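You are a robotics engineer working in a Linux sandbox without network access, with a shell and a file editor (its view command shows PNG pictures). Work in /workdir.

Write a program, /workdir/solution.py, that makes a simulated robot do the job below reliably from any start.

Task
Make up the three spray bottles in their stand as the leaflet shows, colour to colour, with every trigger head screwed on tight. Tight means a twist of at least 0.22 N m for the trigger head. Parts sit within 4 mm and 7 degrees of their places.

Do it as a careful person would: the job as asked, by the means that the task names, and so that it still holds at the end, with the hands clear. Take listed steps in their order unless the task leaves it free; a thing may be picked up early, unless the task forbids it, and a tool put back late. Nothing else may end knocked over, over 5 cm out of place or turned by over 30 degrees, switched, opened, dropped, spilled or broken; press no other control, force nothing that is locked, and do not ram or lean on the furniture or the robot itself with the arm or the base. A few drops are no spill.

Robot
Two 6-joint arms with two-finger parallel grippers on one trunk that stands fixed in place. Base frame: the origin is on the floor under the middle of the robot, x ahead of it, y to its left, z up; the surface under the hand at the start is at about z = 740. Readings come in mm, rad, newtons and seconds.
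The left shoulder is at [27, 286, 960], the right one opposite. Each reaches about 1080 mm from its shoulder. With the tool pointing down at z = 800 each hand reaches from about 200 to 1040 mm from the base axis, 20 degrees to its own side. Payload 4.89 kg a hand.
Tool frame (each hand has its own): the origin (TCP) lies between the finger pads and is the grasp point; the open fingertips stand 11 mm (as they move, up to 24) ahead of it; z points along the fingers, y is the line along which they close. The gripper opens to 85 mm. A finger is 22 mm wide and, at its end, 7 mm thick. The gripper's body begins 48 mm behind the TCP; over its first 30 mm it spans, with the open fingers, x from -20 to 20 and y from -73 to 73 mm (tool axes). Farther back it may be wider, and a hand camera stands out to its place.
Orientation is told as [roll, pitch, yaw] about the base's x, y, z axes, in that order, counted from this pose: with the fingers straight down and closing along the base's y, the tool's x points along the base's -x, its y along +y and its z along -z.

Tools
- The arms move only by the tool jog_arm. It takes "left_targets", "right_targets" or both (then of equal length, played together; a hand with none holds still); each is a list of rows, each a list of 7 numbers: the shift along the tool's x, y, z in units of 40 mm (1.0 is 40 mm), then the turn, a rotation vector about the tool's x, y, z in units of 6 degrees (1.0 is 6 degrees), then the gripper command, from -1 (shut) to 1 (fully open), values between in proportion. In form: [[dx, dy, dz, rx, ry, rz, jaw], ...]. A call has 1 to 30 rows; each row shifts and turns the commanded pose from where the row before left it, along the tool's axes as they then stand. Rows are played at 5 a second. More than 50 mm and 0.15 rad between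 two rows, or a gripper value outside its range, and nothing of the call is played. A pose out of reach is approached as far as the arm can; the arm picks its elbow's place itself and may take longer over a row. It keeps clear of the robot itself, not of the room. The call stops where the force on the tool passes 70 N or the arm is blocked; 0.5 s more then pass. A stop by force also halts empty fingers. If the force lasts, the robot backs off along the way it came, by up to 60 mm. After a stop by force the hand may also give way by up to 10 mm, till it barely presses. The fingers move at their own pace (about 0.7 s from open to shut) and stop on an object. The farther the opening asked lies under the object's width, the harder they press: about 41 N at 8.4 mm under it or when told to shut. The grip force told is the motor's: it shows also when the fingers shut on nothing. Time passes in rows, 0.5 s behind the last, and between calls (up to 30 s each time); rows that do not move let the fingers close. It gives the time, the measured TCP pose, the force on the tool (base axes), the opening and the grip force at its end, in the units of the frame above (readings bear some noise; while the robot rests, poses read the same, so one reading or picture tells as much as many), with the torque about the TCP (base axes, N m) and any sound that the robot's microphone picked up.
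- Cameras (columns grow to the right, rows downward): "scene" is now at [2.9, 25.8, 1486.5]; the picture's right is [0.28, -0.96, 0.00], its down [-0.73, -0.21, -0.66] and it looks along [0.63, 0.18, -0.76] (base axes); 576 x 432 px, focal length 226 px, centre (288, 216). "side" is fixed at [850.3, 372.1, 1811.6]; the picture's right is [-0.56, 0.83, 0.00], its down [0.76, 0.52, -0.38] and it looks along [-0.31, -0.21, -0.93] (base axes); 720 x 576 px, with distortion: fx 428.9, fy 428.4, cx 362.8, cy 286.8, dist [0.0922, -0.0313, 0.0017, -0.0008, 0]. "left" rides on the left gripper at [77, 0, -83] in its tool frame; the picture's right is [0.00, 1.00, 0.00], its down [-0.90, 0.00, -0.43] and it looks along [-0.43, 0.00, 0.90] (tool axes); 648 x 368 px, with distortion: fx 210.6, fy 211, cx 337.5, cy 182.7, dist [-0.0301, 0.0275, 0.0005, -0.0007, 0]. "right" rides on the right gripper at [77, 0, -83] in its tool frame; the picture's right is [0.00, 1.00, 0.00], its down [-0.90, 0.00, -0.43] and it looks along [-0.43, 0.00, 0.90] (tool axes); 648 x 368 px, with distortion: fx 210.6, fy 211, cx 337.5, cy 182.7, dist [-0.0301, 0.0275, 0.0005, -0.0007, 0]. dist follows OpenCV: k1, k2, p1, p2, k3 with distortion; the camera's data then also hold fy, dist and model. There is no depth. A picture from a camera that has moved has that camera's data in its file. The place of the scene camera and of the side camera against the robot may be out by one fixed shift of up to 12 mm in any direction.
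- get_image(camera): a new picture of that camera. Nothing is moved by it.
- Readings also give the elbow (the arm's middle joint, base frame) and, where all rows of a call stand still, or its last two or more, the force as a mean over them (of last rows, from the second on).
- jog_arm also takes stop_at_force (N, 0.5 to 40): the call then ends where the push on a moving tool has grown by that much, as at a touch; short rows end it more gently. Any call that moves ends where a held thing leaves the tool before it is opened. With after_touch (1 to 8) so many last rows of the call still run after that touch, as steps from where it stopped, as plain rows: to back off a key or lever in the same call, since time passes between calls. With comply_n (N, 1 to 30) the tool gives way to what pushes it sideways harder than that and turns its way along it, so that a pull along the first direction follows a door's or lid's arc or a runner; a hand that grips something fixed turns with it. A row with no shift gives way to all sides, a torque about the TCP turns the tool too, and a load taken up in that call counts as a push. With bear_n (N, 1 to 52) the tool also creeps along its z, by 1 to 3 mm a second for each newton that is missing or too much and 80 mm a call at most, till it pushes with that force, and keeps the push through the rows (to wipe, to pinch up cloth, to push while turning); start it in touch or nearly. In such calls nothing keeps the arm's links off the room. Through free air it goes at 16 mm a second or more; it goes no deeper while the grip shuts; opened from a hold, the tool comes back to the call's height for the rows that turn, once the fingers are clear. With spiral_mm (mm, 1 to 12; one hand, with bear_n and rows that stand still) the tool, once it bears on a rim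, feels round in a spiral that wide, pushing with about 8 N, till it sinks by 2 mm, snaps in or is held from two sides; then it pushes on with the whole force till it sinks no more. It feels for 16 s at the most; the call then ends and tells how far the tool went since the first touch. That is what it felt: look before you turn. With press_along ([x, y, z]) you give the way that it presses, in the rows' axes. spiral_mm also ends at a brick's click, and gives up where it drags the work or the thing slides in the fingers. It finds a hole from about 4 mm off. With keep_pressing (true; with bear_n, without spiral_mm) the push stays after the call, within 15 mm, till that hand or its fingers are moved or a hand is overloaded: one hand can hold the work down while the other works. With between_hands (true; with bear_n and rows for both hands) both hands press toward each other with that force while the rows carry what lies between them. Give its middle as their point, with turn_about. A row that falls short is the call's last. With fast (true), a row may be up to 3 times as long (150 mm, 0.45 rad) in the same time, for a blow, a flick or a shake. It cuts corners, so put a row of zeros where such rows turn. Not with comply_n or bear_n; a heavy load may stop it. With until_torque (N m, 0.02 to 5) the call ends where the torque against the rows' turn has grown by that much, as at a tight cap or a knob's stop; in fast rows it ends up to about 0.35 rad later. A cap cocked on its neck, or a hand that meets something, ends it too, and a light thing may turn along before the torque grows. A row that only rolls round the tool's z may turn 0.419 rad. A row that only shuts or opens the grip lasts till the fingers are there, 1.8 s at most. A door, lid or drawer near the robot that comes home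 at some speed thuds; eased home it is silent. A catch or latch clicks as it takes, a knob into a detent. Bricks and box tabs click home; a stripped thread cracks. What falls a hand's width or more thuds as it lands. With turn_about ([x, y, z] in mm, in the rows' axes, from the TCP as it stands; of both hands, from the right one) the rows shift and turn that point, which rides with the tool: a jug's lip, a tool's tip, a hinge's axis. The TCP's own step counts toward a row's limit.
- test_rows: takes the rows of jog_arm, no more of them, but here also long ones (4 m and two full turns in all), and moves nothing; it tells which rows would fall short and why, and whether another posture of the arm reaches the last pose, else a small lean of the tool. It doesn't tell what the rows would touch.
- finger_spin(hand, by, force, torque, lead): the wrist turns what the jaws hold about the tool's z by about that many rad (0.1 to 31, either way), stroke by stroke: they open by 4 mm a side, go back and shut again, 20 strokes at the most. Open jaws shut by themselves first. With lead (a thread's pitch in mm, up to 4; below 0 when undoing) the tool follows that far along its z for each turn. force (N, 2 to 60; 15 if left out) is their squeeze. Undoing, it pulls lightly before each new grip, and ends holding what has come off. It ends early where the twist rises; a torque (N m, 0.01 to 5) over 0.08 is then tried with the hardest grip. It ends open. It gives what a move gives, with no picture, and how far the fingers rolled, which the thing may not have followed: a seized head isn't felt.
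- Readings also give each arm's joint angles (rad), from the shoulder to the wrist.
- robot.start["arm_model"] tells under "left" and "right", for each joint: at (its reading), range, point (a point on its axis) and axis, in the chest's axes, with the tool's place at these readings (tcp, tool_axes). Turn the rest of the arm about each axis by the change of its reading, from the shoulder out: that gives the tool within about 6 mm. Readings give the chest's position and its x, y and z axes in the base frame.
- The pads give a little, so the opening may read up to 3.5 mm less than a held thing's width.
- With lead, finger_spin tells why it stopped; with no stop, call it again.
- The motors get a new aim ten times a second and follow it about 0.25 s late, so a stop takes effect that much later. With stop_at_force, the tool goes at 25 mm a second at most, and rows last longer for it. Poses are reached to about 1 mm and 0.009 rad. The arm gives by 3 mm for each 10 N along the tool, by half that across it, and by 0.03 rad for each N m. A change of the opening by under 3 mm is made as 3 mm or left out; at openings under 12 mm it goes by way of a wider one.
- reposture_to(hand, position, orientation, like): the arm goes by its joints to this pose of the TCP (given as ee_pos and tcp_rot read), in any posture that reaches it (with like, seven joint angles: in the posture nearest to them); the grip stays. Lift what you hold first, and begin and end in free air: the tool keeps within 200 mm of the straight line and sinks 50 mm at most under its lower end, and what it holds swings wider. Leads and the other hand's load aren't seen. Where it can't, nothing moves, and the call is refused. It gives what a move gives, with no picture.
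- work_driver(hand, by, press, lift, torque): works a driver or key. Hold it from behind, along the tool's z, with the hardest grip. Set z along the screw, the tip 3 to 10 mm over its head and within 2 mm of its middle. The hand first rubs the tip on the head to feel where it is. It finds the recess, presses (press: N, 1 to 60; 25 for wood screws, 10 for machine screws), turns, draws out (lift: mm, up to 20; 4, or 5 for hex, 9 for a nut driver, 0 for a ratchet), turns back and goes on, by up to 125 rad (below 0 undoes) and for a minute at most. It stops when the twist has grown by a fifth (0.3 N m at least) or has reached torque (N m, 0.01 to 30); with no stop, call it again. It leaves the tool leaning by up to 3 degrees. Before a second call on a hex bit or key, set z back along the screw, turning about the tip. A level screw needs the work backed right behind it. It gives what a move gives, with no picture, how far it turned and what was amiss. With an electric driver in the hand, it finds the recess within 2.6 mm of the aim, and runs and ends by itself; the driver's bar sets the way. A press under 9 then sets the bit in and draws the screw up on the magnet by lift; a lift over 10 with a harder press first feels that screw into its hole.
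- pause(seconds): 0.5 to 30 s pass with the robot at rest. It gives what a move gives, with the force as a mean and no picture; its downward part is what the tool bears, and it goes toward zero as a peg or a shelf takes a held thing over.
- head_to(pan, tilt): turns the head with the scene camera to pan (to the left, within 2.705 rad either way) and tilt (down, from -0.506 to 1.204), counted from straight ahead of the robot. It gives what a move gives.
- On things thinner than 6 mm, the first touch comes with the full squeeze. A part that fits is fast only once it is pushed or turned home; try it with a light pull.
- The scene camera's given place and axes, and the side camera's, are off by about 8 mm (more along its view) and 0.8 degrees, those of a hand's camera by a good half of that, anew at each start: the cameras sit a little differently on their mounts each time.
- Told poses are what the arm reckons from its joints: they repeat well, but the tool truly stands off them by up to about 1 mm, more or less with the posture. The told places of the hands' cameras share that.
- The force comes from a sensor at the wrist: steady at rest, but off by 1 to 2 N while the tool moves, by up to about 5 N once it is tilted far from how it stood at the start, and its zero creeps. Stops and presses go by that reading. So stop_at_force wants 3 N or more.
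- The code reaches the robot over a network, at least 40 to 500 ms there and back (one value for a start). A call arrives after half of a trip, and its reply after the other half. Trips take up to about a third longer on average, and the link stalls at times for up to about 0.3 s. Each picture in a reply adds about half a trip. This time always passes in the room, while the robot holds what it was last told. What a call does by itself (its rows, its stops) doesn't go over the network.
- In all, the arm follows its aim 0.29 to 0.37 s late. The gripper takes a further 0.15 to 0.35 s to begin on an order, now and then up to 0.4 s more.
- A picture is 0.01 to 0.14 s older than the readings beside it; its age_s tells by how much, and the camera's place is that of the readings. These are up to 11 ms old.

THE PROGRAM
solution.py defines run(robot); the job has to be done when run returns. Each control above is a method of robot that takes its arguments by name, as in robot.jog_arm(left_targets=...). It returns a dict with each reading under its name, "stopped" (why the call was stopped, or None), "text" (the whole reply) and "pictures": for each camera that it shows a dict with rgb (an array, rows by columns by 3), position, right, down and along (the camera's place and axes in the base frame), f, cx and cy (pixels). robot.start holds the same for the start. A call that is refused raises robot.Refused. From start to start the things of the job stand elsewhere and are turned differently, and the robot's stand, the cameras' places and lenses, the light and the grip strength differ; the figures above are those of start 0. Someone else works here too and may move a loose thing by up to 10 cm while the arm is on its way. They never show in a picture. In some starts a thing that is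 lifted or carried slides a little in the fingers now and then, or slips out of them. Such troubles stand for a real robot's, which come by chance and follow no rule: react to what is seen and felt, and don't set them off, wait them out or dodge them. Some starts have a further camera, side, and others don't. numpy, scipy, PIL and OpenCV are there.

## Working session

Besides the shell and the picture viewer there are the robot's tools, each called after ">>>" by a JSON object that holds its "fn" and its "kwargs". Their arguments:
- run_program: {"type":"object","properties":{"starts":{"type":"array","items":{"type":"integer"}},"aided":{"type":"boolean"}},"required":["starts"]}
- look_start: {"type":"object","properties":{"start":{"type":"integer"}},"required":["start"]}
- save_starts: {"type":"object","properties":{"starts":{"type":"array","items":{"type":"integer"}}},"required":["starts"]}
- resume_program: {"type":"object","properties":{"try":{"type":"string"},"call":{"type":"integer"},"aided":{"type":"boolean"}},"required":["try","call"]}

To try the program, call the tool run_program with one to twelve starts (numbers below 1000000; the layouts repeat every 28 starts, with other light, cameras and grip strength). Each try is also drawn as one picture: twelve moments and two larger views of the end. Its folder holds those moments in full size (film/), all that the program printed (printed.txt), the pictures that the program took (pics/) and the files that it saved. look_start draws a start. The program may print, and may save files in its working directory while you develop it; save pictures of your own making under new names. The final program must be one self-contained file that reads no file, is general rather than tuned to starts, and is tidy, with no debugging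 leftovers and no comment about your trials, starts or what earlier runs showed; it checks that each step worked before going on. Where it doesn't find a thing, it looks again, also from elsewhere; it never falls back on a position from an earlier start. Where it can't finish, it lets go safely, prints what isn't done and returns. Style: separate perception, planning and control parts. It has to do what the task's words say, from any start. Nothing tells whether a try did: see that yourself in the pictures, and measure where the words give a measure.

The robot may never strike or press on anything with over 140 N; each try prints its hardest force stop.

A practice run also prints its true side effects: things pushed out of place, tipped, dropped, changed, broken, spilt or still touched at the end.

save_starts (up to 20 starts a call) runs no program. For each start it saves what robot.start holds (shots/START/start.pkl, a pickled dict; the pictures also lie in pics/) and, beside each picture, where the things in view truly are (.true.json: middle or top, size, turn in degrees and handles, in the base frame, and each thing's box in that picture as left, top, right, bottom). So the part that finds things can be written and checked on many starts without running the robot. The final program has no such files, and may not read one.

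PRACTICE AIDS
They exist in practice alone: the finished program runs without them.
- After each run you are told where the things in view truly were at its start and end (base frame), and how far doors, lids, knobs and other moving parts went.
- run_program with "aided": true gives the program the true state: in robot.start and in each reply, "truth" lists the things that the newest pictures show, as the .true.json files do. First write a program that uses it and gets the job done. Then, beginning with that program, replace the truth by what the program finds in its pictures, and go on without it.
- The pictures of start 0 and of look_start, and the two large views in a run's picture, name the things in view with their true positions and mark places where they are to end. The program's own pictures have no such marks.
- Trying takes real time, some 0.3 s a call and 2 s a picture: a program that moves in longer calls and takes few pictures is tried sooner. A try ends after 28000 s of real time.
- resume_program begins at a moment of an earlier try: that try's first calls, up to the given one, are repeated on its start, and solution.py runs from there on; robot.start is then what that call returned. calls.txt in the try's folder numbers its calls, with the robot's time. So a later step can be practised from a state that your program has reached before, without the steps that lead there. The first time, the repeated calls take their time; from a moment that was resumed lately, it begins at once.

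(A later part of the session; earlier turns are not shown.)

View /workdir/dev/m.png

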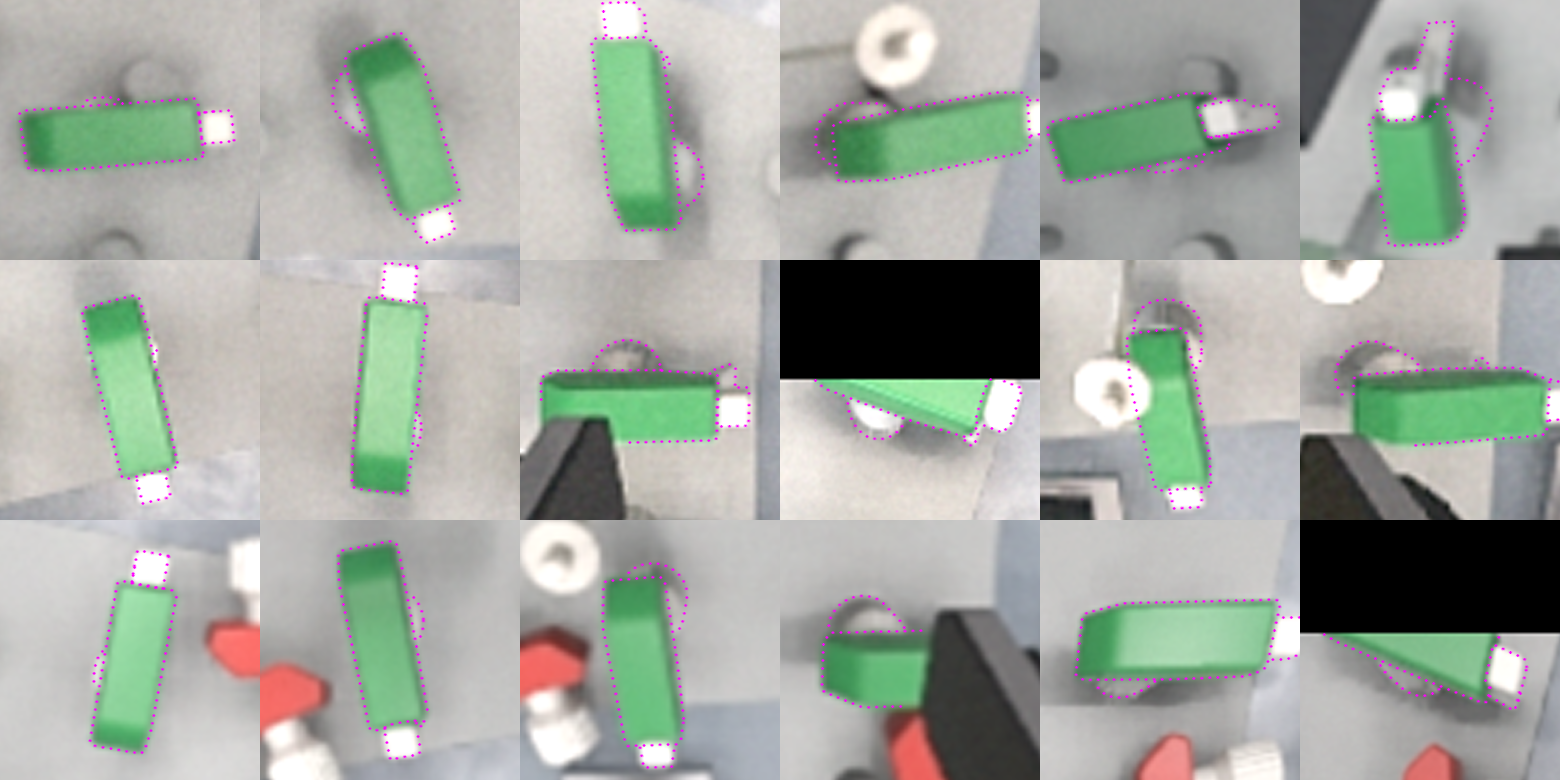

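```bash
cd /workdir; ls; ls dev; cat dev/p1_common.py dev/p2_shapes.py
```

```text
dev
pics
runs
shots
solution.py
start0
base.py
cal.py
dr.py
ev.py
kin.py
lay.py
lay.txt
lib.py
m.png
m1.png
mbsc.png
mht.png
mont.py
o0.txt
o1.txt
p1_common.py
p2_shapes.py
p3_perception.py
rect.py
shp.py
sm.py
st.py
t.py
tk.py
"""Makes up three spray bottles in their stand: bottles, collars, dip tubes, trigger heads.

Parts of this file: geometry and part shapes, perception, planning, control, the job.
Lengths are in mm; a pose is a 4 x 4 matrix in the robot's base frame.
"""
import functools
import itertools

import cv2
import numpy as np
from scipy import ndimage
from scipy.optimize import least_squares
from scipy.spatial import ConvexHull, cKDTree
from scipy.spatial.transform import Rotation

# ======================================================================================
# Geometry
# ======================================================================================

TABLE = 740.0
UP = np.array([0.0, 0.0, 1.0])
DEG = np.pi / 180


def shift(x=0.0, y=0.0, z=0.0):
    pose = np.eye(4)
    pose[:3, 3] = x, y, z
    return pose


def turn(x=0.0, y=0.0, z=0.0):
    """The pose that turns by this rotation vector, in degrees."""
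    pose = np.eye(4)
    pose[:3, :3] = cv2.Rodrigues(np.array([x, y, z], float) * DEG)[0]
    return pose


def inverse(pose):
    return np.linalg.inv(pose)


def apply(pose, points):
    return np.asarray(points, float) @ pose[:3, :3].T + pose[:3, 3]


def unit(vectors):
    return vectors / np.maximum(np.linalg.norm(vectors, axis=-1, keepdims=True), 1e-12)


def wrap(degrees, period=360.0):
    return (degrees + period / 2) % period - period / 2


def yaw_of(pose):
    return np.arctan2(pose[1, 0] - pose[0, 1], pose[0, 0] + pose[1, 1]) / DEG


def tilt_of(pose):
    return np.arccos(np.clip(pose[2, 2], -1, 1)) / DEG


def rotation_between(a, b):
    """The rotation vector from pose a to pose b, in degrees about the axes of a."""
    return Rotation.from_matrix(a[:3, :3].T @ b[:3, :3]).as_rotvec() / DEG


def gap(a, b):
    """How far apart two poses are, in mm and in degrees."""
    return np.linalg.norm(a[:3, 3] - b[:3, 3]), np.linalg.norm(rotation_between(a, b))


def blend(a, b, share):
    place = a[:3, 3] + share * (b[:3, 3] - a[:3, 3])
    return shift(*(place - a[:3, 3])) @ a @ turn(*(share * rotation_between(a, b)))


def tool_pose(place, yaw=0.0, pitch=0.0, roll=0.0):
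    """A pose of the tool; with no angles the fingers point straight down."""
    return shift(*place) @ turn(z=yaw) @ turn(y=pitch) @ turn(x=roll) @ turn(y=180)


def fingertip(opening):
    """How far the fingertips stand ahead of the TCP: they swing on links as they close."""
    return np.sqrt(57.15 ** 2 - (opening / 2 - 5.5) ** 2) - 32.6



# ======================================================================================
# Shapes of the parts and of the gripper, as sets of convex pieces
# ======================================================================================

COLOURS = ("red", "blue", "green")


def outline(half_x, half_y, corner, z):
    """Points round a rectangle with round corners."""
    angles = (np.arange(32) + 0.5) * np.pi / 16
    flat = np.c_[np.cos(angles), np.sin(angles)]
    return np.c_[np.sign(flat) * [half_x - corner, half_y - corner] + corner * flat, np.full(32, z)]


def lathe(*sections):
    """A round piece from (radius, height) pairs."""
    return np.vstack([outline(radius, radius, radius, z) for radius, z in sections])


def block(xs, ys, zs):
    return np.array(list(itertools.product(xs, ys, zs)), float)


def slab(half_width, *profile):
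    """A flat piece from the (y, z) points of its side."""
    return np.array([(x, y, z) for x in (-half_width, half_width) for y, z in profile], float)


class Shape:
    """A rigid thing: convex pieces, each with a colour. Its front looks along its -y."""

    def __init__(self, *pieces):
        self.colours = np.array([colour for colour, _ in pieces])
        self.pieces = [points for _, points in pieces]
        self.vertices = np.vstack(self.pieces)
        self.starts = np.cumsum([0] + [len(points) for points in self.pieces])
        self.middles = np.array([points.mean(0) for points in self.pieces])
        self.middle = (self.vertices.min(0) + self.vertices.max(0)) / 2
        self.radius = np.linalg.norm(self.vertices - self.middle, axis=1).max()

    def planes(self):
        return [np.unique(ConvexHull(points).equations.round(5), axis=0) for points in self.pieces]

    def distances(self, points):
        """How far each point lies outside each piece; below zero inside."""
        return np.stack([(points @ planes[:, :3].T + planes[:, 3]).max(1) for planes in self.planes], 1)

    def lattice(self, step, border=0.0):
        low, high = self.vertices.min(0) - border, self.vertices.max(0) + border
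        axes = [np.linspace(a, b, int((b - a) / step) + 2) for a, b in zip(low, high)]
        return np.stack(np.meshgrid(*axes), -1).reshape(-1, 3)

    @functools.cache
    def skin(self, step):
        """Points on the surface, about a step apart."""
        found = []
        for points in self.pieces:
            for a, b, c in points[ConvexHull(points).simplices]:
                count = int(max(np.linalg.norm([a - b, b - c, c - a], axis=1)) / step * 2) + 1
                u, v = np.triu_indices(count + 1)
                found.append(a + np.outer(u, b - a) / count + np.outer(count - v, c - a) / count)
        found = thinned(np.vstack(found), step)
        return found[self.distances(found).min(1) > -0.5]


def thinned(points, step):
    """One of the points from each cube of this size."""
    return points[np.unique(np.round(points / step), axis=0, return_index=True)[1]]


def bottle_shape(colour):
    body = [outline(28.6, 17.6, 11.7, 0), outline(32.4, 21.3, 11.7, 3.2), outline(32.4, 21.3, 11.7, 93.6),
            outline(28.8, 19.1, 13, 108), outline(20, 16.8, 15, 120), lathe((15.2, 130))]
    return Shape((colour, np.vstack(body)), (colour, lathe((15.2, 130), (13.3, 138))),
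                 (colour, lathe((17.5, 138), (17.5, 140.6))), (colour, lathe((13.3, 140.6), (13.3, 172))))


def head_shape(colour):
    core = slab(12.3, (-48.7, 66.7), (18.4, 66.7), (32.8, 48.9), (27.9, 40.1), (-16.9, 40.1), (-48.7, 47.4))
    faces = slab(13.8, (-47.2, 65.2), (17.7, 65.2), (31, 48.8), (27, 41.6), (-16.7, 41.6), (-47.2, 48.6))
    trigger = slab(6, (-42, 46), (-32, 43.5), (-38.7, 25.8), (-55.3, 6.6), (-57.5, 8), (-49.7, 27))
    return Shape((colour, np.vstack([core, faces])), ("white", lathe((17.5, 0), (17.5, 22), (11, 29))),
                 ("white", lathe((11, 29), (11, 40))), ("white", block((-7, 7), (-63.6, -48.7), (49.4, 64.7))),
                 ("white", trigger))


def collar_shape():
    outer, inner = lathe((20.2, 0))[::2], lathe((14.8, 0))[::2]
    arcs = [np.vstack([outer[[i - 1, i]], inner[[i - 1, i]]]) for i in range(16)]
    return Shape(*[("yellow", np.vstack([arc - 5.3 * UP, arc + 5.3 * UP])) for arc in arcs])


def stand_shape():
    long, short = (slab(length, (inner, 13), (inner + 4.4, 13), (inner + 4.4, 45.4), (inner, 42.5))
                   for length, inner in ((38.2, 23.3), (27.5, 34.0)))
    walls = [apply(shift(x) @ turn(z=yaw), wall) for x in POCKETS
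             for wall, yaw in ((long, 0), (short, 90), (long, 180), (short, 270))]
    return Shape(("", block((-165, 165), (-45, 45), (0, 13))), *[("black", wall) for wall in walls])


POCKETS = (-115.0, 0.0, 115.0)
SEAT_HEIGHTS = {"bottle": 13.0, "collar": 146.0, "tube": 13.3, "head": 159.7}
STAND = stand_shape()
COLLAR = collar_shape()
BOTTLES = {colour: bottle_shape(colour) for colour in COLOURS}
HEADS = {colour: head_shape(colour) for colour in COLOURS}
TUBE = Shape(("white", lathe((2.8, 0), (2.8, 143))), ("white", lathe((2.8, 143), (9.5, 151), (9.5, 159.5))),
             ("white", lathe((13, 159.5), (13, 161.3))), ("white", lathe((4.8, 161.3), (4.8, 174))))
TUBE_TOP = Shape(*[("white", piece) for piece in TUBE.pieces[2:]])


@functools.cache
def gripper_shape(opening):
    """The fingers, their links and the palm, in the tool's frame."""
    half, tip = opening / 2, fingertip(opening)
    pad = block((-11, 11), (half, half + 7), (tip - 37, tip))
    back = slab(7.5, (half + 7, tip - 2), (half + 13, tip - 6), (half + 14, tip - 45), (half + 2, tip - 45))
    knuckle = slab(13, (half + 1, tip - 38), (half + 15, tip - 36), (half + 31, tip - 46), (half + 31, tip - 54),
                   (half + 1, tip - 50))
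    inner = slab(19.5, (half + 1, tip - 42), (half + 10, tip - 38), (half + 14, tip - 48), (19, -88), (7, -82))
    outer = slab(13, (half + 31, tip - 46), (half + 20, tip - 46), (30, -92), (72, -84))
    sides = [piece * (1, side, 1) for piece in (pad, back, knuckle, inner, outer) for side in (1, -1)]
    return Shape(*[("black", piece) for piece in sides + [block((-26, 26), (-30, 30), (-95, -72))]])
```

```bash
cd /workdir; cat dev/p3_perception.py
```

```text
# ======================================================================================
# Perception
# ======================================================================================

class Camera:
    """A hand camera: its lens, its colour balance, and how it really sits on its mount."""

    def __init__(self, picture):
        self.size = picture["rgb"].shape[1::-1]
        self.lens = np.array([[picture["f"], 0, picture["cx"] - 0.5], [0, picture["fy"], picture["cy"] - 0.5], [0, 0, 1]])
        self.maps = cv2.initUndistortRectifyMap(self.lens, np.array(picture["dist"], float), None, self.lens,
                                                self.size, cv2.CV_32FC1)
        self.field = cv2.remap(np.ones(self.size[::-1], np.float32), *self.maps, cv2.INTER_LINEAR) > 0.99
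        self.correction = np.eye(4)
        self.gain = np.ones(3, np.float32)

    def rays(self, pixels):
        return np.c_[pixels, np.ones(len(pixels))] @ np.linalg.inv(self.lens).T

    def calibrate(self, views):
        """Finds the mount's error from features that the views share, and balances the colours."""
        sift, matcher = cv2.SIFT_create(1200, contrastThreshold=0.02), cv2.BFMatcher()
        features = []
        for view in views:
            points, marks = sift.detectAndCompute(view.grey, view.clear.astype(np.uint8))
            features.append((unit(self.rays(np.array([point.pt for point in points]) - 0.25)), marks))
        pairs = [(i, j, *features[i][0][best.queryIdx], *features[j][0][best.trainIdx])
                 for i, j in itertools.combinations(range(len(views)), 2) if gap(views[i].told, views[j].told)[0] > 60
                 for best, second in matcher.knnMatch(features[i][1], features[j][1], k=2)
                 if best.distance < 0.75 * second.distance]
        pairs, told = np.array(pairs), np.array([view.told for view in views])

        def misses(error, pairs):
            poses = told @ shift(*error[:3]) @ turn(*error[3:] / 20)
            first, second = poses[pairs[:, 0].astype(int)], poses[pairs[:, 1].astype(int)]
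            a = np.einsum("nij,nj->ni", first[:, :3, :3], pairs[:, 2:5])
            b = np.einsum("nij,nj->ni", second[:, :3, :3], pairs[:, 5:])
            line = unit(second[:, :3, 3] - first[:, :3, 3])
            across_a, across_b = np.cross(line, a), np.cross(line, b)
            return self.lens[0, 0] * (across_a * b).sum(1) / np.sqrt((across_a ** 2 + across_b ** 2).sum(1))

        error = np.zeros(6)
        for gate, scale in (8, 1.5), (2, 0.4), (1, 0.25):
            kept = pairs[np.abs(misses(error, pairs)) < gate]
            error = least_squares(lambda e: np.r_[misses(e, kept), 0.02 * e], error, loss="cauchy", f_scale=scale).x
        self.correction = shift(*error[:3]) @ turn(*error[3:] / 20)

        pixels = np.vstack([view.raw[view.clear][::17] for view in views]).astype(np.float32) + 1
        level = pixels.mean(1)
        pale = pixels[(np.ptp(pixels, axis=1) < 0.22 * level) & (level > np.median(level)) & (pixels.max(1) < 245)]
        tint = np.median(pale / pale.mean(1, keepdims=True), axis=0)
        self.gain = 1 / (tint * np.percentile(level, 90))


class View:
    """A picture without distortion, with the pose of its camera and of the tool."""

    def __init__(self, camera, picture, tool, opening):
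        self.camera, self.tool = camera, tool
        self.raw = cv2.remap(picture["rgb"], *camera.maps, cv2.INTER_CUBIC)
        self.grey = cv2.cvtColor(self.raw, cv2.COLOR_RGB2GRAY)
        axes = np.column_stack([picture["right"], picture["down"], picture["along"]])
        self.told = shift(*picture["position"])
        self.told[:3, :3] = Rotation.from_matrix(axes).as_matrix()
        self.opening = round(opening)
        self.settle(border=12)

    def settle(self, border=2):
        """Takes over the camera's calibration."""
        self.pose = self.told @ self.camera.correction
        self.eye = self.pose[:3, 3]
        self.matrix = self.camera.lens @ inverse(self.pose)[:3]
        self.rgb = self.raw.astype(np.float32) * self.camera.gain
        self.maps = {}
        self.clear = self.camera.field & ~self.cover(gripper_shape(self.opening), self.tool, border)
        self.framed = np.pad(self.clear, 1)

    def hide(self, shape, pose):
        """Leaves out what a held thing covers."""
        self.clear = self.clear & ~self.cover(shape, pose, 3)
        self.framed, self.maps = np.pad(self.clear, 1), {}

    def project(self, points):
        """Pixels of points, and their depths."""
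        image = points @ self.matrix[:, :3].T + self.matrix[:, 3]
        return image[..., :2] / np.maximum(image[..., 2:], 1.0), image[..., 2]

    def cover(self, shape, pose, border):
        """The pixels that a thing covers."""
        mask = np.zeros(self.grey.shape, np.uint8)
        pixels = np.clip(self.project(apply(pose, shape.vertices))[0], -3000, 3000)
        for piece in np.split(np.round(pixels).astype(np.int32), shape.starts[1:-1]):
            cv2.fillConvexPoly(mask, cv2.convexHull(piece), 1)
        return cv2.dilate(mask, cv2.getStructuringElement(cv2.MORPH_ELLIPSE, (2 * border + 1,) * 2)) > 0

    def shows(self, pixels):
        """Whether these pixels lie in the picture and clear of the gripper."""
        columns, rows = np.moveaxis(np.round(np.clip(pixels, -1, self.camera.size)).astype(int), -1, 0)
        return self.framed[rows + 1, columns + 1]

    def likeness(self, colour):
        """How much each pixel is of this colour, from 0 to 1."""
        if colour == "edge":
            smooth = np.log(cv2.GaussianBlur(self.rgb, (0, 0), 0.8) + 0.05)
            steep = np.hypot(cv2.Sobel(smooth, -1, 1, 0), cv2.Sobel(smooth, -1, 0, 1)).max(2) > 0.3
            return cv2.dilate(steep.astype(np.float32), np.ones((3, 3)))
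        if colour not in self.maps:
            red, green, blue = np.moveaxis(np.log(cv2.GaussianBlur(self.rgb, (0, 0), 0.6) + 0.05), -1, 0)
            top, bottom = np.maximum.reduce([red, green, blue]), np.minimum.reduce([red, green, blue])
            measure, low, high = {
                "red": (red - np.maximum(green, blue) - np.abs(green - blue), 0.15, 0.55),
                "green": (green - (red + blue) / 2 - np.maximum(np.abs(red - blue) - 0.6, 0), 0.33, 0.62),
                "blue": (np.minimum(blue - (red + green) / 2, 2.5 * (blue - green)), 0.3, 0.65),
                "yellow": (np.minimum(np.minimum(red, green) - blue, 1.6 - 2 * np.abs(red - green - 0.15)), 0.4, 0.9),
                "white": (bottom - np.maximum(top - bottom - 0.1, 0), -1.1, 0.3),
                "black": (-top, 0.7, 1.5)}[colour]
            self.maps[colour] = np.clip((measure - low) / (high - low), 0, 1).astype(np.float32)
        return self.maps[colour]

    def flattened(self, colour, plane, size):
        """A colour's weighted likeness, and the weight, laid on a plane: 4 x 3, from cells to space."""
        if (colour, "weighted") not in self.maps:
            rays = self.camera.rays(np.indices(self.camera.size).reshape(2, -1).T) @ self.pose[:3, :3].T
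            weight = np.clip(-unit(rays)[:, 2], 0, 1).reshape(self.camera.size).T ** 2 * self.clear
            self.maps[colour, "weighted"] = np.dstack([self.likeness(colour) * weight, weight]).astype(np.float32)
        return cv2.warpPerspective(self.maps[colour, "weighted"], self.matrix @ plane, size,
                                   flags=cv2.INTER_LINEAR | cv2.WARP_INVERSE_MAP)


def sample(image, pixels):
    """The image at these places between its pixels; they come as rows by columns by 2."""
    return cv2.remap(image, pixels.astype(np.float32), None, cv2.INTER_LINEAR, borderMode=cv2.BORDER_REPLICATE)


def contour(shape, pose, view, spacing=2.0):
    """The borders of a thing's colours in a view: points in space, pixels, outward normals, colours."""
    corners = apply(pose, shape.vertices)
    pixels, depths = view.project(corners)
    low, high = pixels.min(0) - 2, pixels.max(0) + 2
    if depths.min() < 15 or (high < 0).any() or (low > view.camera.size).any():
        return None
    zoom = min(4.0, 400 / (high - low).max())
    canvas = np.zeros(((high - low) * zoom + 2).astype(int)[::-1], np.uint8)
    codes = np.unique(shape.colours, return_inverse=True)[1] + 1
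    sides = []
    for piece in np.argsort(-np.linalg.norm(apply(pose, shape.middles) - view.eye, axis=1)):
        if shape.colours[piece]:
            first, last = shape.starts[piece:piece + 2]
            hull = cv2.convexHull(pixels[first:last].astype(np.float32), returnPoints=False)[:, 0] + first
            cv2.fillConvexPoly(canvas, ((pixels[hull] - low) * zoom * 16).astype(np.int32), int(codes[piece]), shift=4)
            sides.append(np.stack([hull, np.roll(hull, -1), np.full(len(hull), piece)], 1))
    start, end, pieces = np.vstack(sides).T
    runs = pixels[end] - pixels[start]
    lengths = np.cumsum(np.linalg.norm(runs, axis=1))
    stations = np.interp(np.arange(0.5, lengths[-1], spacing), np.r_[0, lengths], np.arange(len(lengths) + 1))
    side, share = stations.astype(int), stations[:, None] % 1
    points = corners[start[side]] * (1 - share) + corners[end[side]] * share
    spots, normals = view.project(points)[0], unit(runs[side, ::-1] * (1, -1))

    def painted(offset):
        columns, rows = np.round((spots + offset * normals - low) * zoom).astype(int).T
        return canvas[rows, columns] == codes[pieces[side]]

    seen = painted(-0.8) & ~painted(0.8) & ~painted(1.6) & view.shows(spots)
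    return (points[seen], spots[seen], normals[seen], shape.colours[pieces[side]][seen]) if seen.sum() > 7 else None


def find_edges(view, spots, normals, colours, reach):
    """For each contour point, how far along its normal the fitting edge lies, and how well it fits."""
    steps = np.arange(-2 * reach - 4, 2 * reach + 5) / 2
    lines = spots[:, None] + steps[None, :, None] * normals[:, None]
    rgb = sample(view.rgb, lines)
    change = np.linalg.norm(rgb[:, 5:-1] - rgb[:, 1:-5], axis=2)
    before, peak, after = change[:, :-2], change[:, 1:-1], change[:, 2:]
    match = np.zeros_like(peak)
    for colour in set(colours):
        likeness = sample(view.likeness(colour), lines[colours == colour])
        inner, outer = np.maximum(likeness[:, :-8], likeness[:, 2:-6]), likeness[:, 8:]
        if colour == "white":
            match[colours == colour] = np.clip(4 * inner - 1, 0, 1) * np.where(inner > outer, 0.7, 0.45)
        else:
            match[colours == colour] = np.clip(2 * (inner - outer), 0, 1)
    quality = match * np.clip(peak / 0.15, 0, 1) * (peak >= before) * (peak > after)
    best = (quality * np.exp(-0.5 * (steps[4:-4] / reach) ** 2) * peak ** 0.25).argmax(1)
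    rows = np.arange(len(best))
    before, peak, after = before[rows, best], peak[rows, best], after[rows, best]
    offsets = steps[4:-4][best] + 0.25 * np.clip((after - before) / np.maximum(2 * peak - before - after, 1e-6), -1, 1)
    return offsets, quality[rows, best] * view.shows(spots + offsets[:, None] * normals)


FREE = (30, 30, 30, 20, 20, 20)


def fit(shape, guess, views, play=FREE, reaches=(6, 4, 3, 2, 2, 2), axes=np.eye(3), pivot=None):
    """Moves a shape till its contours lie on the edges in the views. Gives the pose and how well it fits.

    The play tells how far it may shift along the axes (mm) and turn about them (degrees).
    """
    pose, moved = guess, np.zeros(6)
    centre = apply(guess, shape.middle) if pivot is None else np.array(pivot, float)
    stiffness = 1 / np.array(play, float) ** 2
    for reach in reaches:
        normal, pull, marks = np.diag(stiffness), -stiffness * moved, []
        for view in views:
            seen = contour(shape, pose, view, spacing=max(2.0, reach * 0.7))
            if seen is None:
                continue
            points, spots, normals, colours = seen
            offsets, quality = find_edges(view, spots, normals, colours, reach)
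            slopes = normals @ view.matrix[:2, :3] - np.outer((normals * spots).sum(1), view.matrix[2, :3])
            slopes /= view.project(points)[1][:, None]
            rates = np.c_[slopes @ axes, np.cross(points - centre, slopes) @ axes * DEG]
            weights = quality / (1 + (offsets / (reach * 0.45)) ** 2) * min(1.0, 50 / len(spots)) * 4 / reach ** 2
            normal, pull = normal + (rates.T * weights) @ rates, pull + (rates.T * weights) @ offsets
            marks.append((np.mean(quality * np.exp(-0.5 * (offsets / 0.8) ** 2)), len(spots)))
        if not marks:
            return guess, 0.0
        step = np.linalg.solve(normal, pull) * (1.3 if reach > 2 else 1.0)
        pose = shift(*(centre + axes @ step[:3])) @ turn(*(axes @ step[3:])) @ shift(*-centre) @ pose
        centre, moved = centre + axes @ step[:3], moved + step
    marks, counts = np.array(marks).T
    return pose, np.average(marks, weights=counts * (marks + 0.2))


def nearest_views(views, point, count):
    """The views that show this point best."""
    def remoteness(view):
        pixel, depth = view.project(np.asarray(point))
        return np.linalg.norm(view.eye - point) ** 2 / max(depth, 1) + 1e4 * (depth < 20 or not view.shows(pixel))
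    return sorted(views, key=remoteness)[:count]


class Volume:
    """A lattice over a part of the table: for each point, how much the views show one colour there."""

    STEP, LAYER = 3.0, 6.0

    def __init__(self, views, low, high):
        self.views, self.low = views, np.array(low, float)
        self.size = tuple(((np.array(high) - low) / self.STEP).astype(int))
        self.layers = {}

    def layer(self, colour, level):
        if (colour, level) not in self.layers:
            plane = np.array([[self.STEP, 0, self.low[0]], [0, self.STEP, self.low[1]],
                              [0, 0, TABLE + level * self.LAYER], [0, 0, 1]])
            total = np.zeros(self.size[::-1] + (2,), np.float32)
            for view in self.views:
                total += view.flattened(colour, plane, self.size)
            self.layers[colour, level] = total[..., 0] / (total[..., 1] + 0.05)
        return self.layers[colour, level]

    def mean(self, colour, points):
        """The mean over a set of points, for each place on the table that the set can be shifted to."""
        total = np.zeros(self.size[::-1], np.float32)
        for x, y, level in np.round((points - TABLE * UP) / (self.STEP, self.STEP, self.LAYER)).astype(int):
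            (width, height), layer = self.size, self.layer(colour, level)
            total[max(-y, 0):height - max(y, 0), max(-x, 0):width - max(x, 0)] += \
                layer[max(y, 0):height - max(-y, 0), max(x, 0):width - max(-x, 0)]
        return total / len(points)

    def search(self, part, count=6):
        """Poses of a part, the likeliest first: its colour shows within it, and not round it."""
        inside, around = part.template()
        found = []
        for rest in part.rests():
            shell = apply(rest, around)
            scores = self.mean(part.colour, apply(rest, inside)) - self.mean(part.colour, shell[shell[:, 2] > TABLE - 3])
            rows, columns = np.nonzero((scores == cv2.dilate(scores, np.ones((11, 11)))) & (scores > 0.4 * scores.max()))
            for index in np.argsort(-scores[rows, columns])[:count]:
                place = self.low + self.STEP * np.array([columns[index], rows[index]])
                found.append((scores[rows[index], columns[index]], shift(*place) @ rest))
        return [pose for _, pose in sorted(found, key=lambda entry: -entry[0])]


def resting(shape, tilt, yaws, height=4.0):
    """Poses of a thing that rests over the origin with this tilt, at each of the yaws."""
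    middle = apply(tilt, shape.middle)
    rest = shift(-middle[0], -middle[1], TABLE + height - apply(tilt, shape.vertices)[:, 2].min()) @ tilt
    return [turn(z=yaw) @ rest for yaw in yaws]


def stereo(first, second):
    """Points on the edges that two neighbouring views share, and how unsure each one's depth is (mm)."""
    lens, size = first.camera.lens, first.camera.size
    span = np.linalg.norm(second.eye - first.eye)
    across = (second.eye - first.eye) / span
    down = unit(np.cross(first.pose[:3, 2], across))
    axes = np.column_stack([across, down, np.cross(across, down)])
    corners = first.camera.rays(block((0, size[0]), (0, size[1]), (0,))[:, :2]) @ first.pose[:3, :3].T @ axes
    corners = np.clip(corners[:, :2] / np.maximum(corners[:, 2:], 0.1), -1.5, 1.5) * lens[0, 0]
    low, high = corners.min(0) - (100, 0), corners.max(0)
    flat = np.array([[lens[0, 0], 0, -low[0]], [0, lens[0, 0], -low[1]], [0, 0, 1]])
    left, right = (cv2.warpPerspective(
        np.dstack([cv2.GaussianBlur(view.rgb, (0, 0), 0.7) * 160, view.clear]).astype(np.float32),
        lens @ view.pose[:3, :3].T @ axes @ np.linalg.inv(flat), tuple((high - low).astype(int)),
        flags=cv2.INTER_LINEAR | cv2.WARP_INVERSE_MAP) for view in (first, second))
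    matcher = cv2.StereoSGBM_create(4, 96, 5, P1=600, P2=3000, disp12MaxDiff=1, preFilterCap=31, uniquenessRatio=12,
                                    speckleWindowSize=40, speckleRange=1)
    offsets = matcher.compute(*(np.clip(image[..., :3], 0, 255).astype(np.uint8) for image in (left, right))) / 16
    slopes = cv2.Sobel(left[..., :3], -1, 1, 0) / 8
    steepness = np.abs(slopes).max(2)
    ridge = (steepness >= cv2.dilate(steepness, np.ones((1, 3)))) & (steepness > 3)
    rows, columns = np.nonzero(ridge & (steepness > 0.05 * np.abs(cv2.Sobel(left[..., :3], -1, 0, 1)).max(2)) & (offsets > 6))
    patches = np.c_[columns, rows][:, None] + block(range(-2, 3), range(-1, 2), (0,))[:, :2]
    patches, offsets = patches[:30000], offsets[rows, columns][:30000]
    seen, slopes = sample(left, patches), sample(slopes, patches)
    energy = (slopes ** 2).sum((1, 2))
    for _ in range(3):
        other = sample(right, patches - offsets[:, None, None] * (1, 0))
        differences = (other - seen)[..., :3]
        differences -= differences.mean(1, keepdims=True)
        offsets = offsets + np.clip((differences * slopes).sum((1, 2)) / energy * 1.3, -0.5, 0.5)
    doubt = np.sqrt((differences ** 2).sum((1, 2)) / energy)
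    good = (doubt < 0.5) & (np.minimum(seen, other)[..., 3].min(1) > 0.99)
    depths = lens[0, 0] * span / offsets[good]
    rays = np.c_[patches[good].mean(1), np.ones(good.sum())] @ np.linalg.inv(flat).T @ axes.T
    return first.eye + rays * depths[:, None], depths / offsets[good] * (0.15 + doubt[good]) * np.linalg.norm(rays, axis=1)


def relief(triplets):
    """Points on what stands on the table, each seen by two pairs of views or more."""
    clouds = []
    for first, second in (pair for triplet in triplets for pair in itertools.combinations(triplet, 2)):
        points, doubts = stereo(first, second)
        clouds.append(points[(points[:, 2] > TABLE + 2 + 1.3 * doubts) & (doubts < 16)])
    points = np.vstack(clouds)
    support = sum(cKDTree(cloud).query(points, k=[2], distance_upper_bound=5)[0][:, 0] < 5 for cloud in clouds)
    return thinned(points[support > 1], 2.5)


def read_marks(pose, views):
    """The stand's pose with the marked side as its front, the colours from left to right, and how sure that is."""
    readings = []
    for front in (pose, pose @ turn(z=180)):
        scores = np.zeros((3, 3))
        for pocket, x in enumerate(POCKETS):
            mark = apply(front, block(x + np.arange(-18, 19, 6), (-28,), (23, 26, 29)))
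            wall = apply(front, block((x - 33, x + 33), (-28,), (23, 29)))
            total, weights = np.zeros(3), 1e-6
            for view in views:
                spots, beside = view.project(mark)[0], view.project(wall)[0]
                sight = view.eye - mark.mean(0)
                height = -unit(sight) @ front[:3, 1] * 20 * view.camera.lens[0, 0] / np.linalg.norm(sight)
                if height > 2 and view.shows(np.vstack([spots, beside])).all():
                    weight = (height / 5) ** 2 * sample(view.likeness("black"), beside[None]).mean() ** 2
                    levels = np.log(np.median(sample(view.rgb, spots[None])[0], axis=0)[[0, 2, 1]] + 0.02)
                    total += weight * np.clip((1.5 * (levels - levels.mean()) - 0.35) / 0.2, -1, 1)
                    weights += weight
            scores[pocket] = total / max(weights, 1.0)
        for order in itertools.permutations(range(3)):
            as_in_leaflet = 1.5 * (order == (0, 1, 2))
            readings.append((scores[range(3), order].sum() + as_in_leaflet, front, [COLOURS[i] for i in order]))
    readings.sort(key=lambda reading: -reading[0])
    return readings[0][1], readings[0][2], readings[0][0] - readings[1][0]


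class Part:
    """One of the things of the job. Its pose is None while it isn't known."""

    def __init__(self, kind, colour, shape):
        self.kind, self.colour, self.shape = kind, colour, shape
        self.name = f"{colour} {kind}" if colour in COLOURS else kind
        self.pose = None
        self.seat = None

    @property
    def middle(self):
        return apply(self.pose, self.shape.middle)

    def rests(self):
        """The ways in which it can stand or lie."""
        yaws = np.arange(0, 360, 15)
        ways = {"stand": [(turn(), np.arange(0, 180, 5))],
                "bottle": [(turn(), yaws[:12]), (turn(x=90), yaws), (turn(y=90), yaws)],
                "collar": [(turn(), [0]), (turn(x=90), yaws[:12:2])],
                "tube": [(turn(x=86.4), np.arange(0, 360, 4))],
                "head": [(turn(y=tilt), yaws) for tilt in (0, 94, -94, 180)]}[self.kind]
        return [pose for tilt, angles in ways for pose in resting(self.shape, tilt, angles, 4 * (self.kind != "stand"))]

    def template(self):
        """Points within its coloured pieces, and points just round them."""
        lattice = np.random.default_rng(0).permutation(self.shape.lattice(self.shape.radius / 40 + 0.6, border=10))
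        distances = self.shape.distances(lattice)[:, self.shape.colours == self.colour].min(1)
        labelled = (self.kind == "bottle") & (np.abs(lattice[:, 2] - 63) < 30)
        return lattice[(distances < -0.5) & ~labelled][:90], lattice[np.abs(distances - 7) < 2][:150]


class Scene:
    """What the robot knows of the table: the parts, points on everything else, and bare spots."""

    AREA = (150, -560), (1000, 950)
    GOOD = {"stand": 0.5, "bottle": 0.42, "collar": 0.45, "tube": 0.28, "head": 0.4}

    def __init__(self):
        self.stand = Part("stand", "black", STAND)
        self.bottles = {colour: Part("bottle", colour, BOTTLES[colour]) for colour in COLOURS}
        self.heads = {colour: Part("head", colour, HEADS[colour]) for colour in COLOURS}
        self.collars = [Part("collar", "yellow", COLLAR) for _ in COLOURS]
        self.tubes = [Part("tube", "white", TUBE) for _ in COLOURS]
        self.parts = [self.stand, *self.bottles.values(), *self.heads.values(), *self.collars, *self.tubes]
        self.clutter = np.zeros((0, 3))
        self.spots = np.zeros((0, 3))

    def take_in(self, triplets, area=AREA):
        """Notes what stands on the table, and looks there for all parts that aren't known."""
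        views = [triplet[0] for triplet in triplets]
        self.clutter = np.vstack([self.clutter, relief(triplets)])
        self.clear_of_parts()
        volume = Volume(views, *area)
        for part in self.parts:
            if part.pose is None and self.search(part, views, volume):
                self.clear_of_parts()

    def clear_of_parts(self, border=9):
        """Drops the points that belong to a part."""
        for part in self.parts:
            if part.pose is not None:
                near = np.flatnonzero(np.linalg.norm(self.clutter - part.middle, axis=1) < part.shape.radius + border)
                own = part.shape.distances(apply(inverse(part.pose), self.clutter[near])).min(1) < border
                self.clutter = np.delete(self.clutter, near[own], axis=0)

    def find_spots(self, views):
        """Places between the parts where the table shows no edge: x, y and the bare radius."""
        low, size = np.array(self.AREA[0]), tuple(np.subtract(self.AREA[1], self.AREA[0]) // 3)
        plane = np.array([[3, 0, low[0]], [0, 3, low[1]], [0, 0, TABLE + 3], [0, 0, 1]])
        total = sum(view.flattened("edge", plane, size) for view in views)
        bare = ndimage.distance_transform_edt(total[..., 0] < 0.4 * total[..., 1]) * 3
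        known = np.vstack([part.middle[:2] for part in self.parts if part.pose is not None])
        sides = ConvexHull(np.vstack([known, known.mean(0) + block((-20, 20), (-20, 20), (0,))[:, :2]])).equations
        rows, columns = np.nonzero(bare[::7, ::7] > 20)
        spots = np.c_[low + 21 * np.c_[columns, rows], bare[7 * rows, 7 * columns]]
        self.spots = spots[(spots[:, :2] @ sides[:, :2].T + sides[:, 2]).max(1) < spots[:, 2]]

    def flanges(self):
        """Poses of upright tubes under small, lone clusters of points at about a tube's height."""
        tops = self.clutter[np.abs(self.clutter[:, 2] - TABLE - 168) < 18]
        tall = cKDTree(self.clutter[self.clutter[:, 2] > TABLE + 110, :2])
        for _ in range(8):
            if len(tops):
                inner, outer = (tall.query_ball_point(tops[:, :2], radius, return_length=True) for radius in (19, 50))
                cluster = np.linalg.norm(tops[:, :2] - tops[np.argmax(4 * inner - 3 * outer), :2], axis=1) < 30
                yield shift(*np.median(tops[cluster], axis=0) - 160 * UP)
                tops = tops[~cluster]

    def search(self, part, views, volume):
        """Looks for a part anywhere in a volume. Tells whether it is found."""
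        return (part.kind == "tube" and self.choose(part, views, self.flanges())) or self.choose(part, views, volume.search(part))

    def choose(self, part, views, guesses):
        """Takes the guess that fits best, if it fits well and no other part of the kind is there."""
        others = [other.middle for other in self.parts if other is not part and other.pose is not None
                  and other.shape is part.shape]
        places, best = [], (None, self.GOOD[part.kind])
        for guess in guesses:
            middle = apply(guess, part.shape.middle)
            tries = sum(np.linalg.norm(middle - place) < part.shape.radius / 2 + 15 for place in places)
            if tries < (2 if part.kind in ("stand", "collar") else 6) and len(places) < 30:
                places.append(middle)
                pose, mark = self.match(part, guess, nearest_views(views, middle, 7))
                if mark > best[1] and all(np.linalg.norm(apply(pose, part.shape.middle) - other) > 22 for other in others):
                    best = pose, mark
        if best[0] is not None:
            self.set_pose(part, best[0])
        return best[0] is not None

    def set_pose(self, part, pose):
        """Notes where a part is; what sits on it has gone along."""
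        if part.pose is not None:
            for other in self.parts:
                if other.seat is part:
                    self.set_pose(other, pose @ inverse(part.pose) @ other.pose)
        part.pose = pose

    @staticmethod
    def match(part, guess, views):
        if part.kind == "stand":
            return fit(part.shape, guess, views, (30, 30, 1, 0.1, 0.1, 10))
        if part.kind == "tube" and tilt_of(guess) < 10:
            return fit(part.shape, guess, views, (10, 10, 3, 0.4, 0.4, 1), pivot=apply(guess, (0, 0, 160)))
        return fit(part.shape, guess, views)

    def look_closely(self, part, triplet):
        """Refines a part's pose, or finds it nearby, and what lies round it. Tells whether it is found."""
        middle = part.middle
        low = (np.linalg.norm(self.clutter[:, :2] - middle[:2], axis=1) < part.shape.radius + 25) & (self.clutter[:, 2] < TABLE + 25)
        fresh = relief([triplet])
        self.clutter = np.vstack([self.clutter[~low], fresh[np.linalg.norm(fresh[:, :2] - middle[:2], axis=1) < 200]])
        found = self.choose(part, triplet, [part.pose]) or self.search(part, triplet, Volume(triplet, middle[:2] - 220, middle[:2] + 220))
        self.clear_of_parts(border=6)
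        return found

    def bottle_with_load(self, bottle):
        """The shape of a bottle in the stand, with the collar and the tube's top if it has them."""
        pieces = list(zip(bottle.shape.colours, bottle.shape.pieces))
        for part in self.collars + self.tubes:
            if part.seat is bottle:
                shape = COLLAR if part.kind == "collar" else TUBE_TOP
                pieces += [(part.colour, piece + SEAT_HEIGHTS[part.kind] * UP) for piece in shape.pieces]
        return Shape(*pieces)

    def sight_seat(self, seat, views):
        """Refines the pose of the stand, or of a bottle in it. Tells whether it is where it was."""
        if seat is self.stand:
            pose, mark = fit(STAND, seat.pose, views, (3, 3, 0.5, 0.1, 0.1, 1.5))
        else:
            pose, mark = fit(self.bottle_with_load(seat), seat.pose, views, (3, 3, 0.7, 0.15, 0.15, 4), pivot=apply(seat.pose, (0, 0, 150)))
        if mark > 0.35:
            self.set_pose(seat, pose)
        return mark > 0.35


def held_pose(part, grasp, view):
    """The tool's pose in the frame of the part that it holds, as a view shows it; None if it shows none."""
    pinch = apply(view.tool, (0, 0, 16))
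    expected = view.tool @ inverse(grasp)

    def trial(guess, play):
        return fit(part.shape, guess, [view], play, (8, 6, 4, 3, 2, 2, 2), view.tool[:3, :3], pinch)

    pose, mark = trial(expected, (0.5, 0.5, 0.5, 0.4, 0.7, 1))
    if mark < 0.6:
        slid = max((trial(view.tool @ shift(x, 0, 16 + z) @ turn(y=angle) @ shift(z=-16) @ inverse(grasp), (3, 0.5, 3, 0.7, 5, 5))
                    for x, z in ((0, 0), (0, 6), (-6, 0), (6, 0)) for angle in (0, -10, 10)), key=lambda result: result[1])
        if slid[1] > mark + 0.1:
            pose, mark = slid
    return inverse(pose) @ view.tool if mark > 0.15 else None
```

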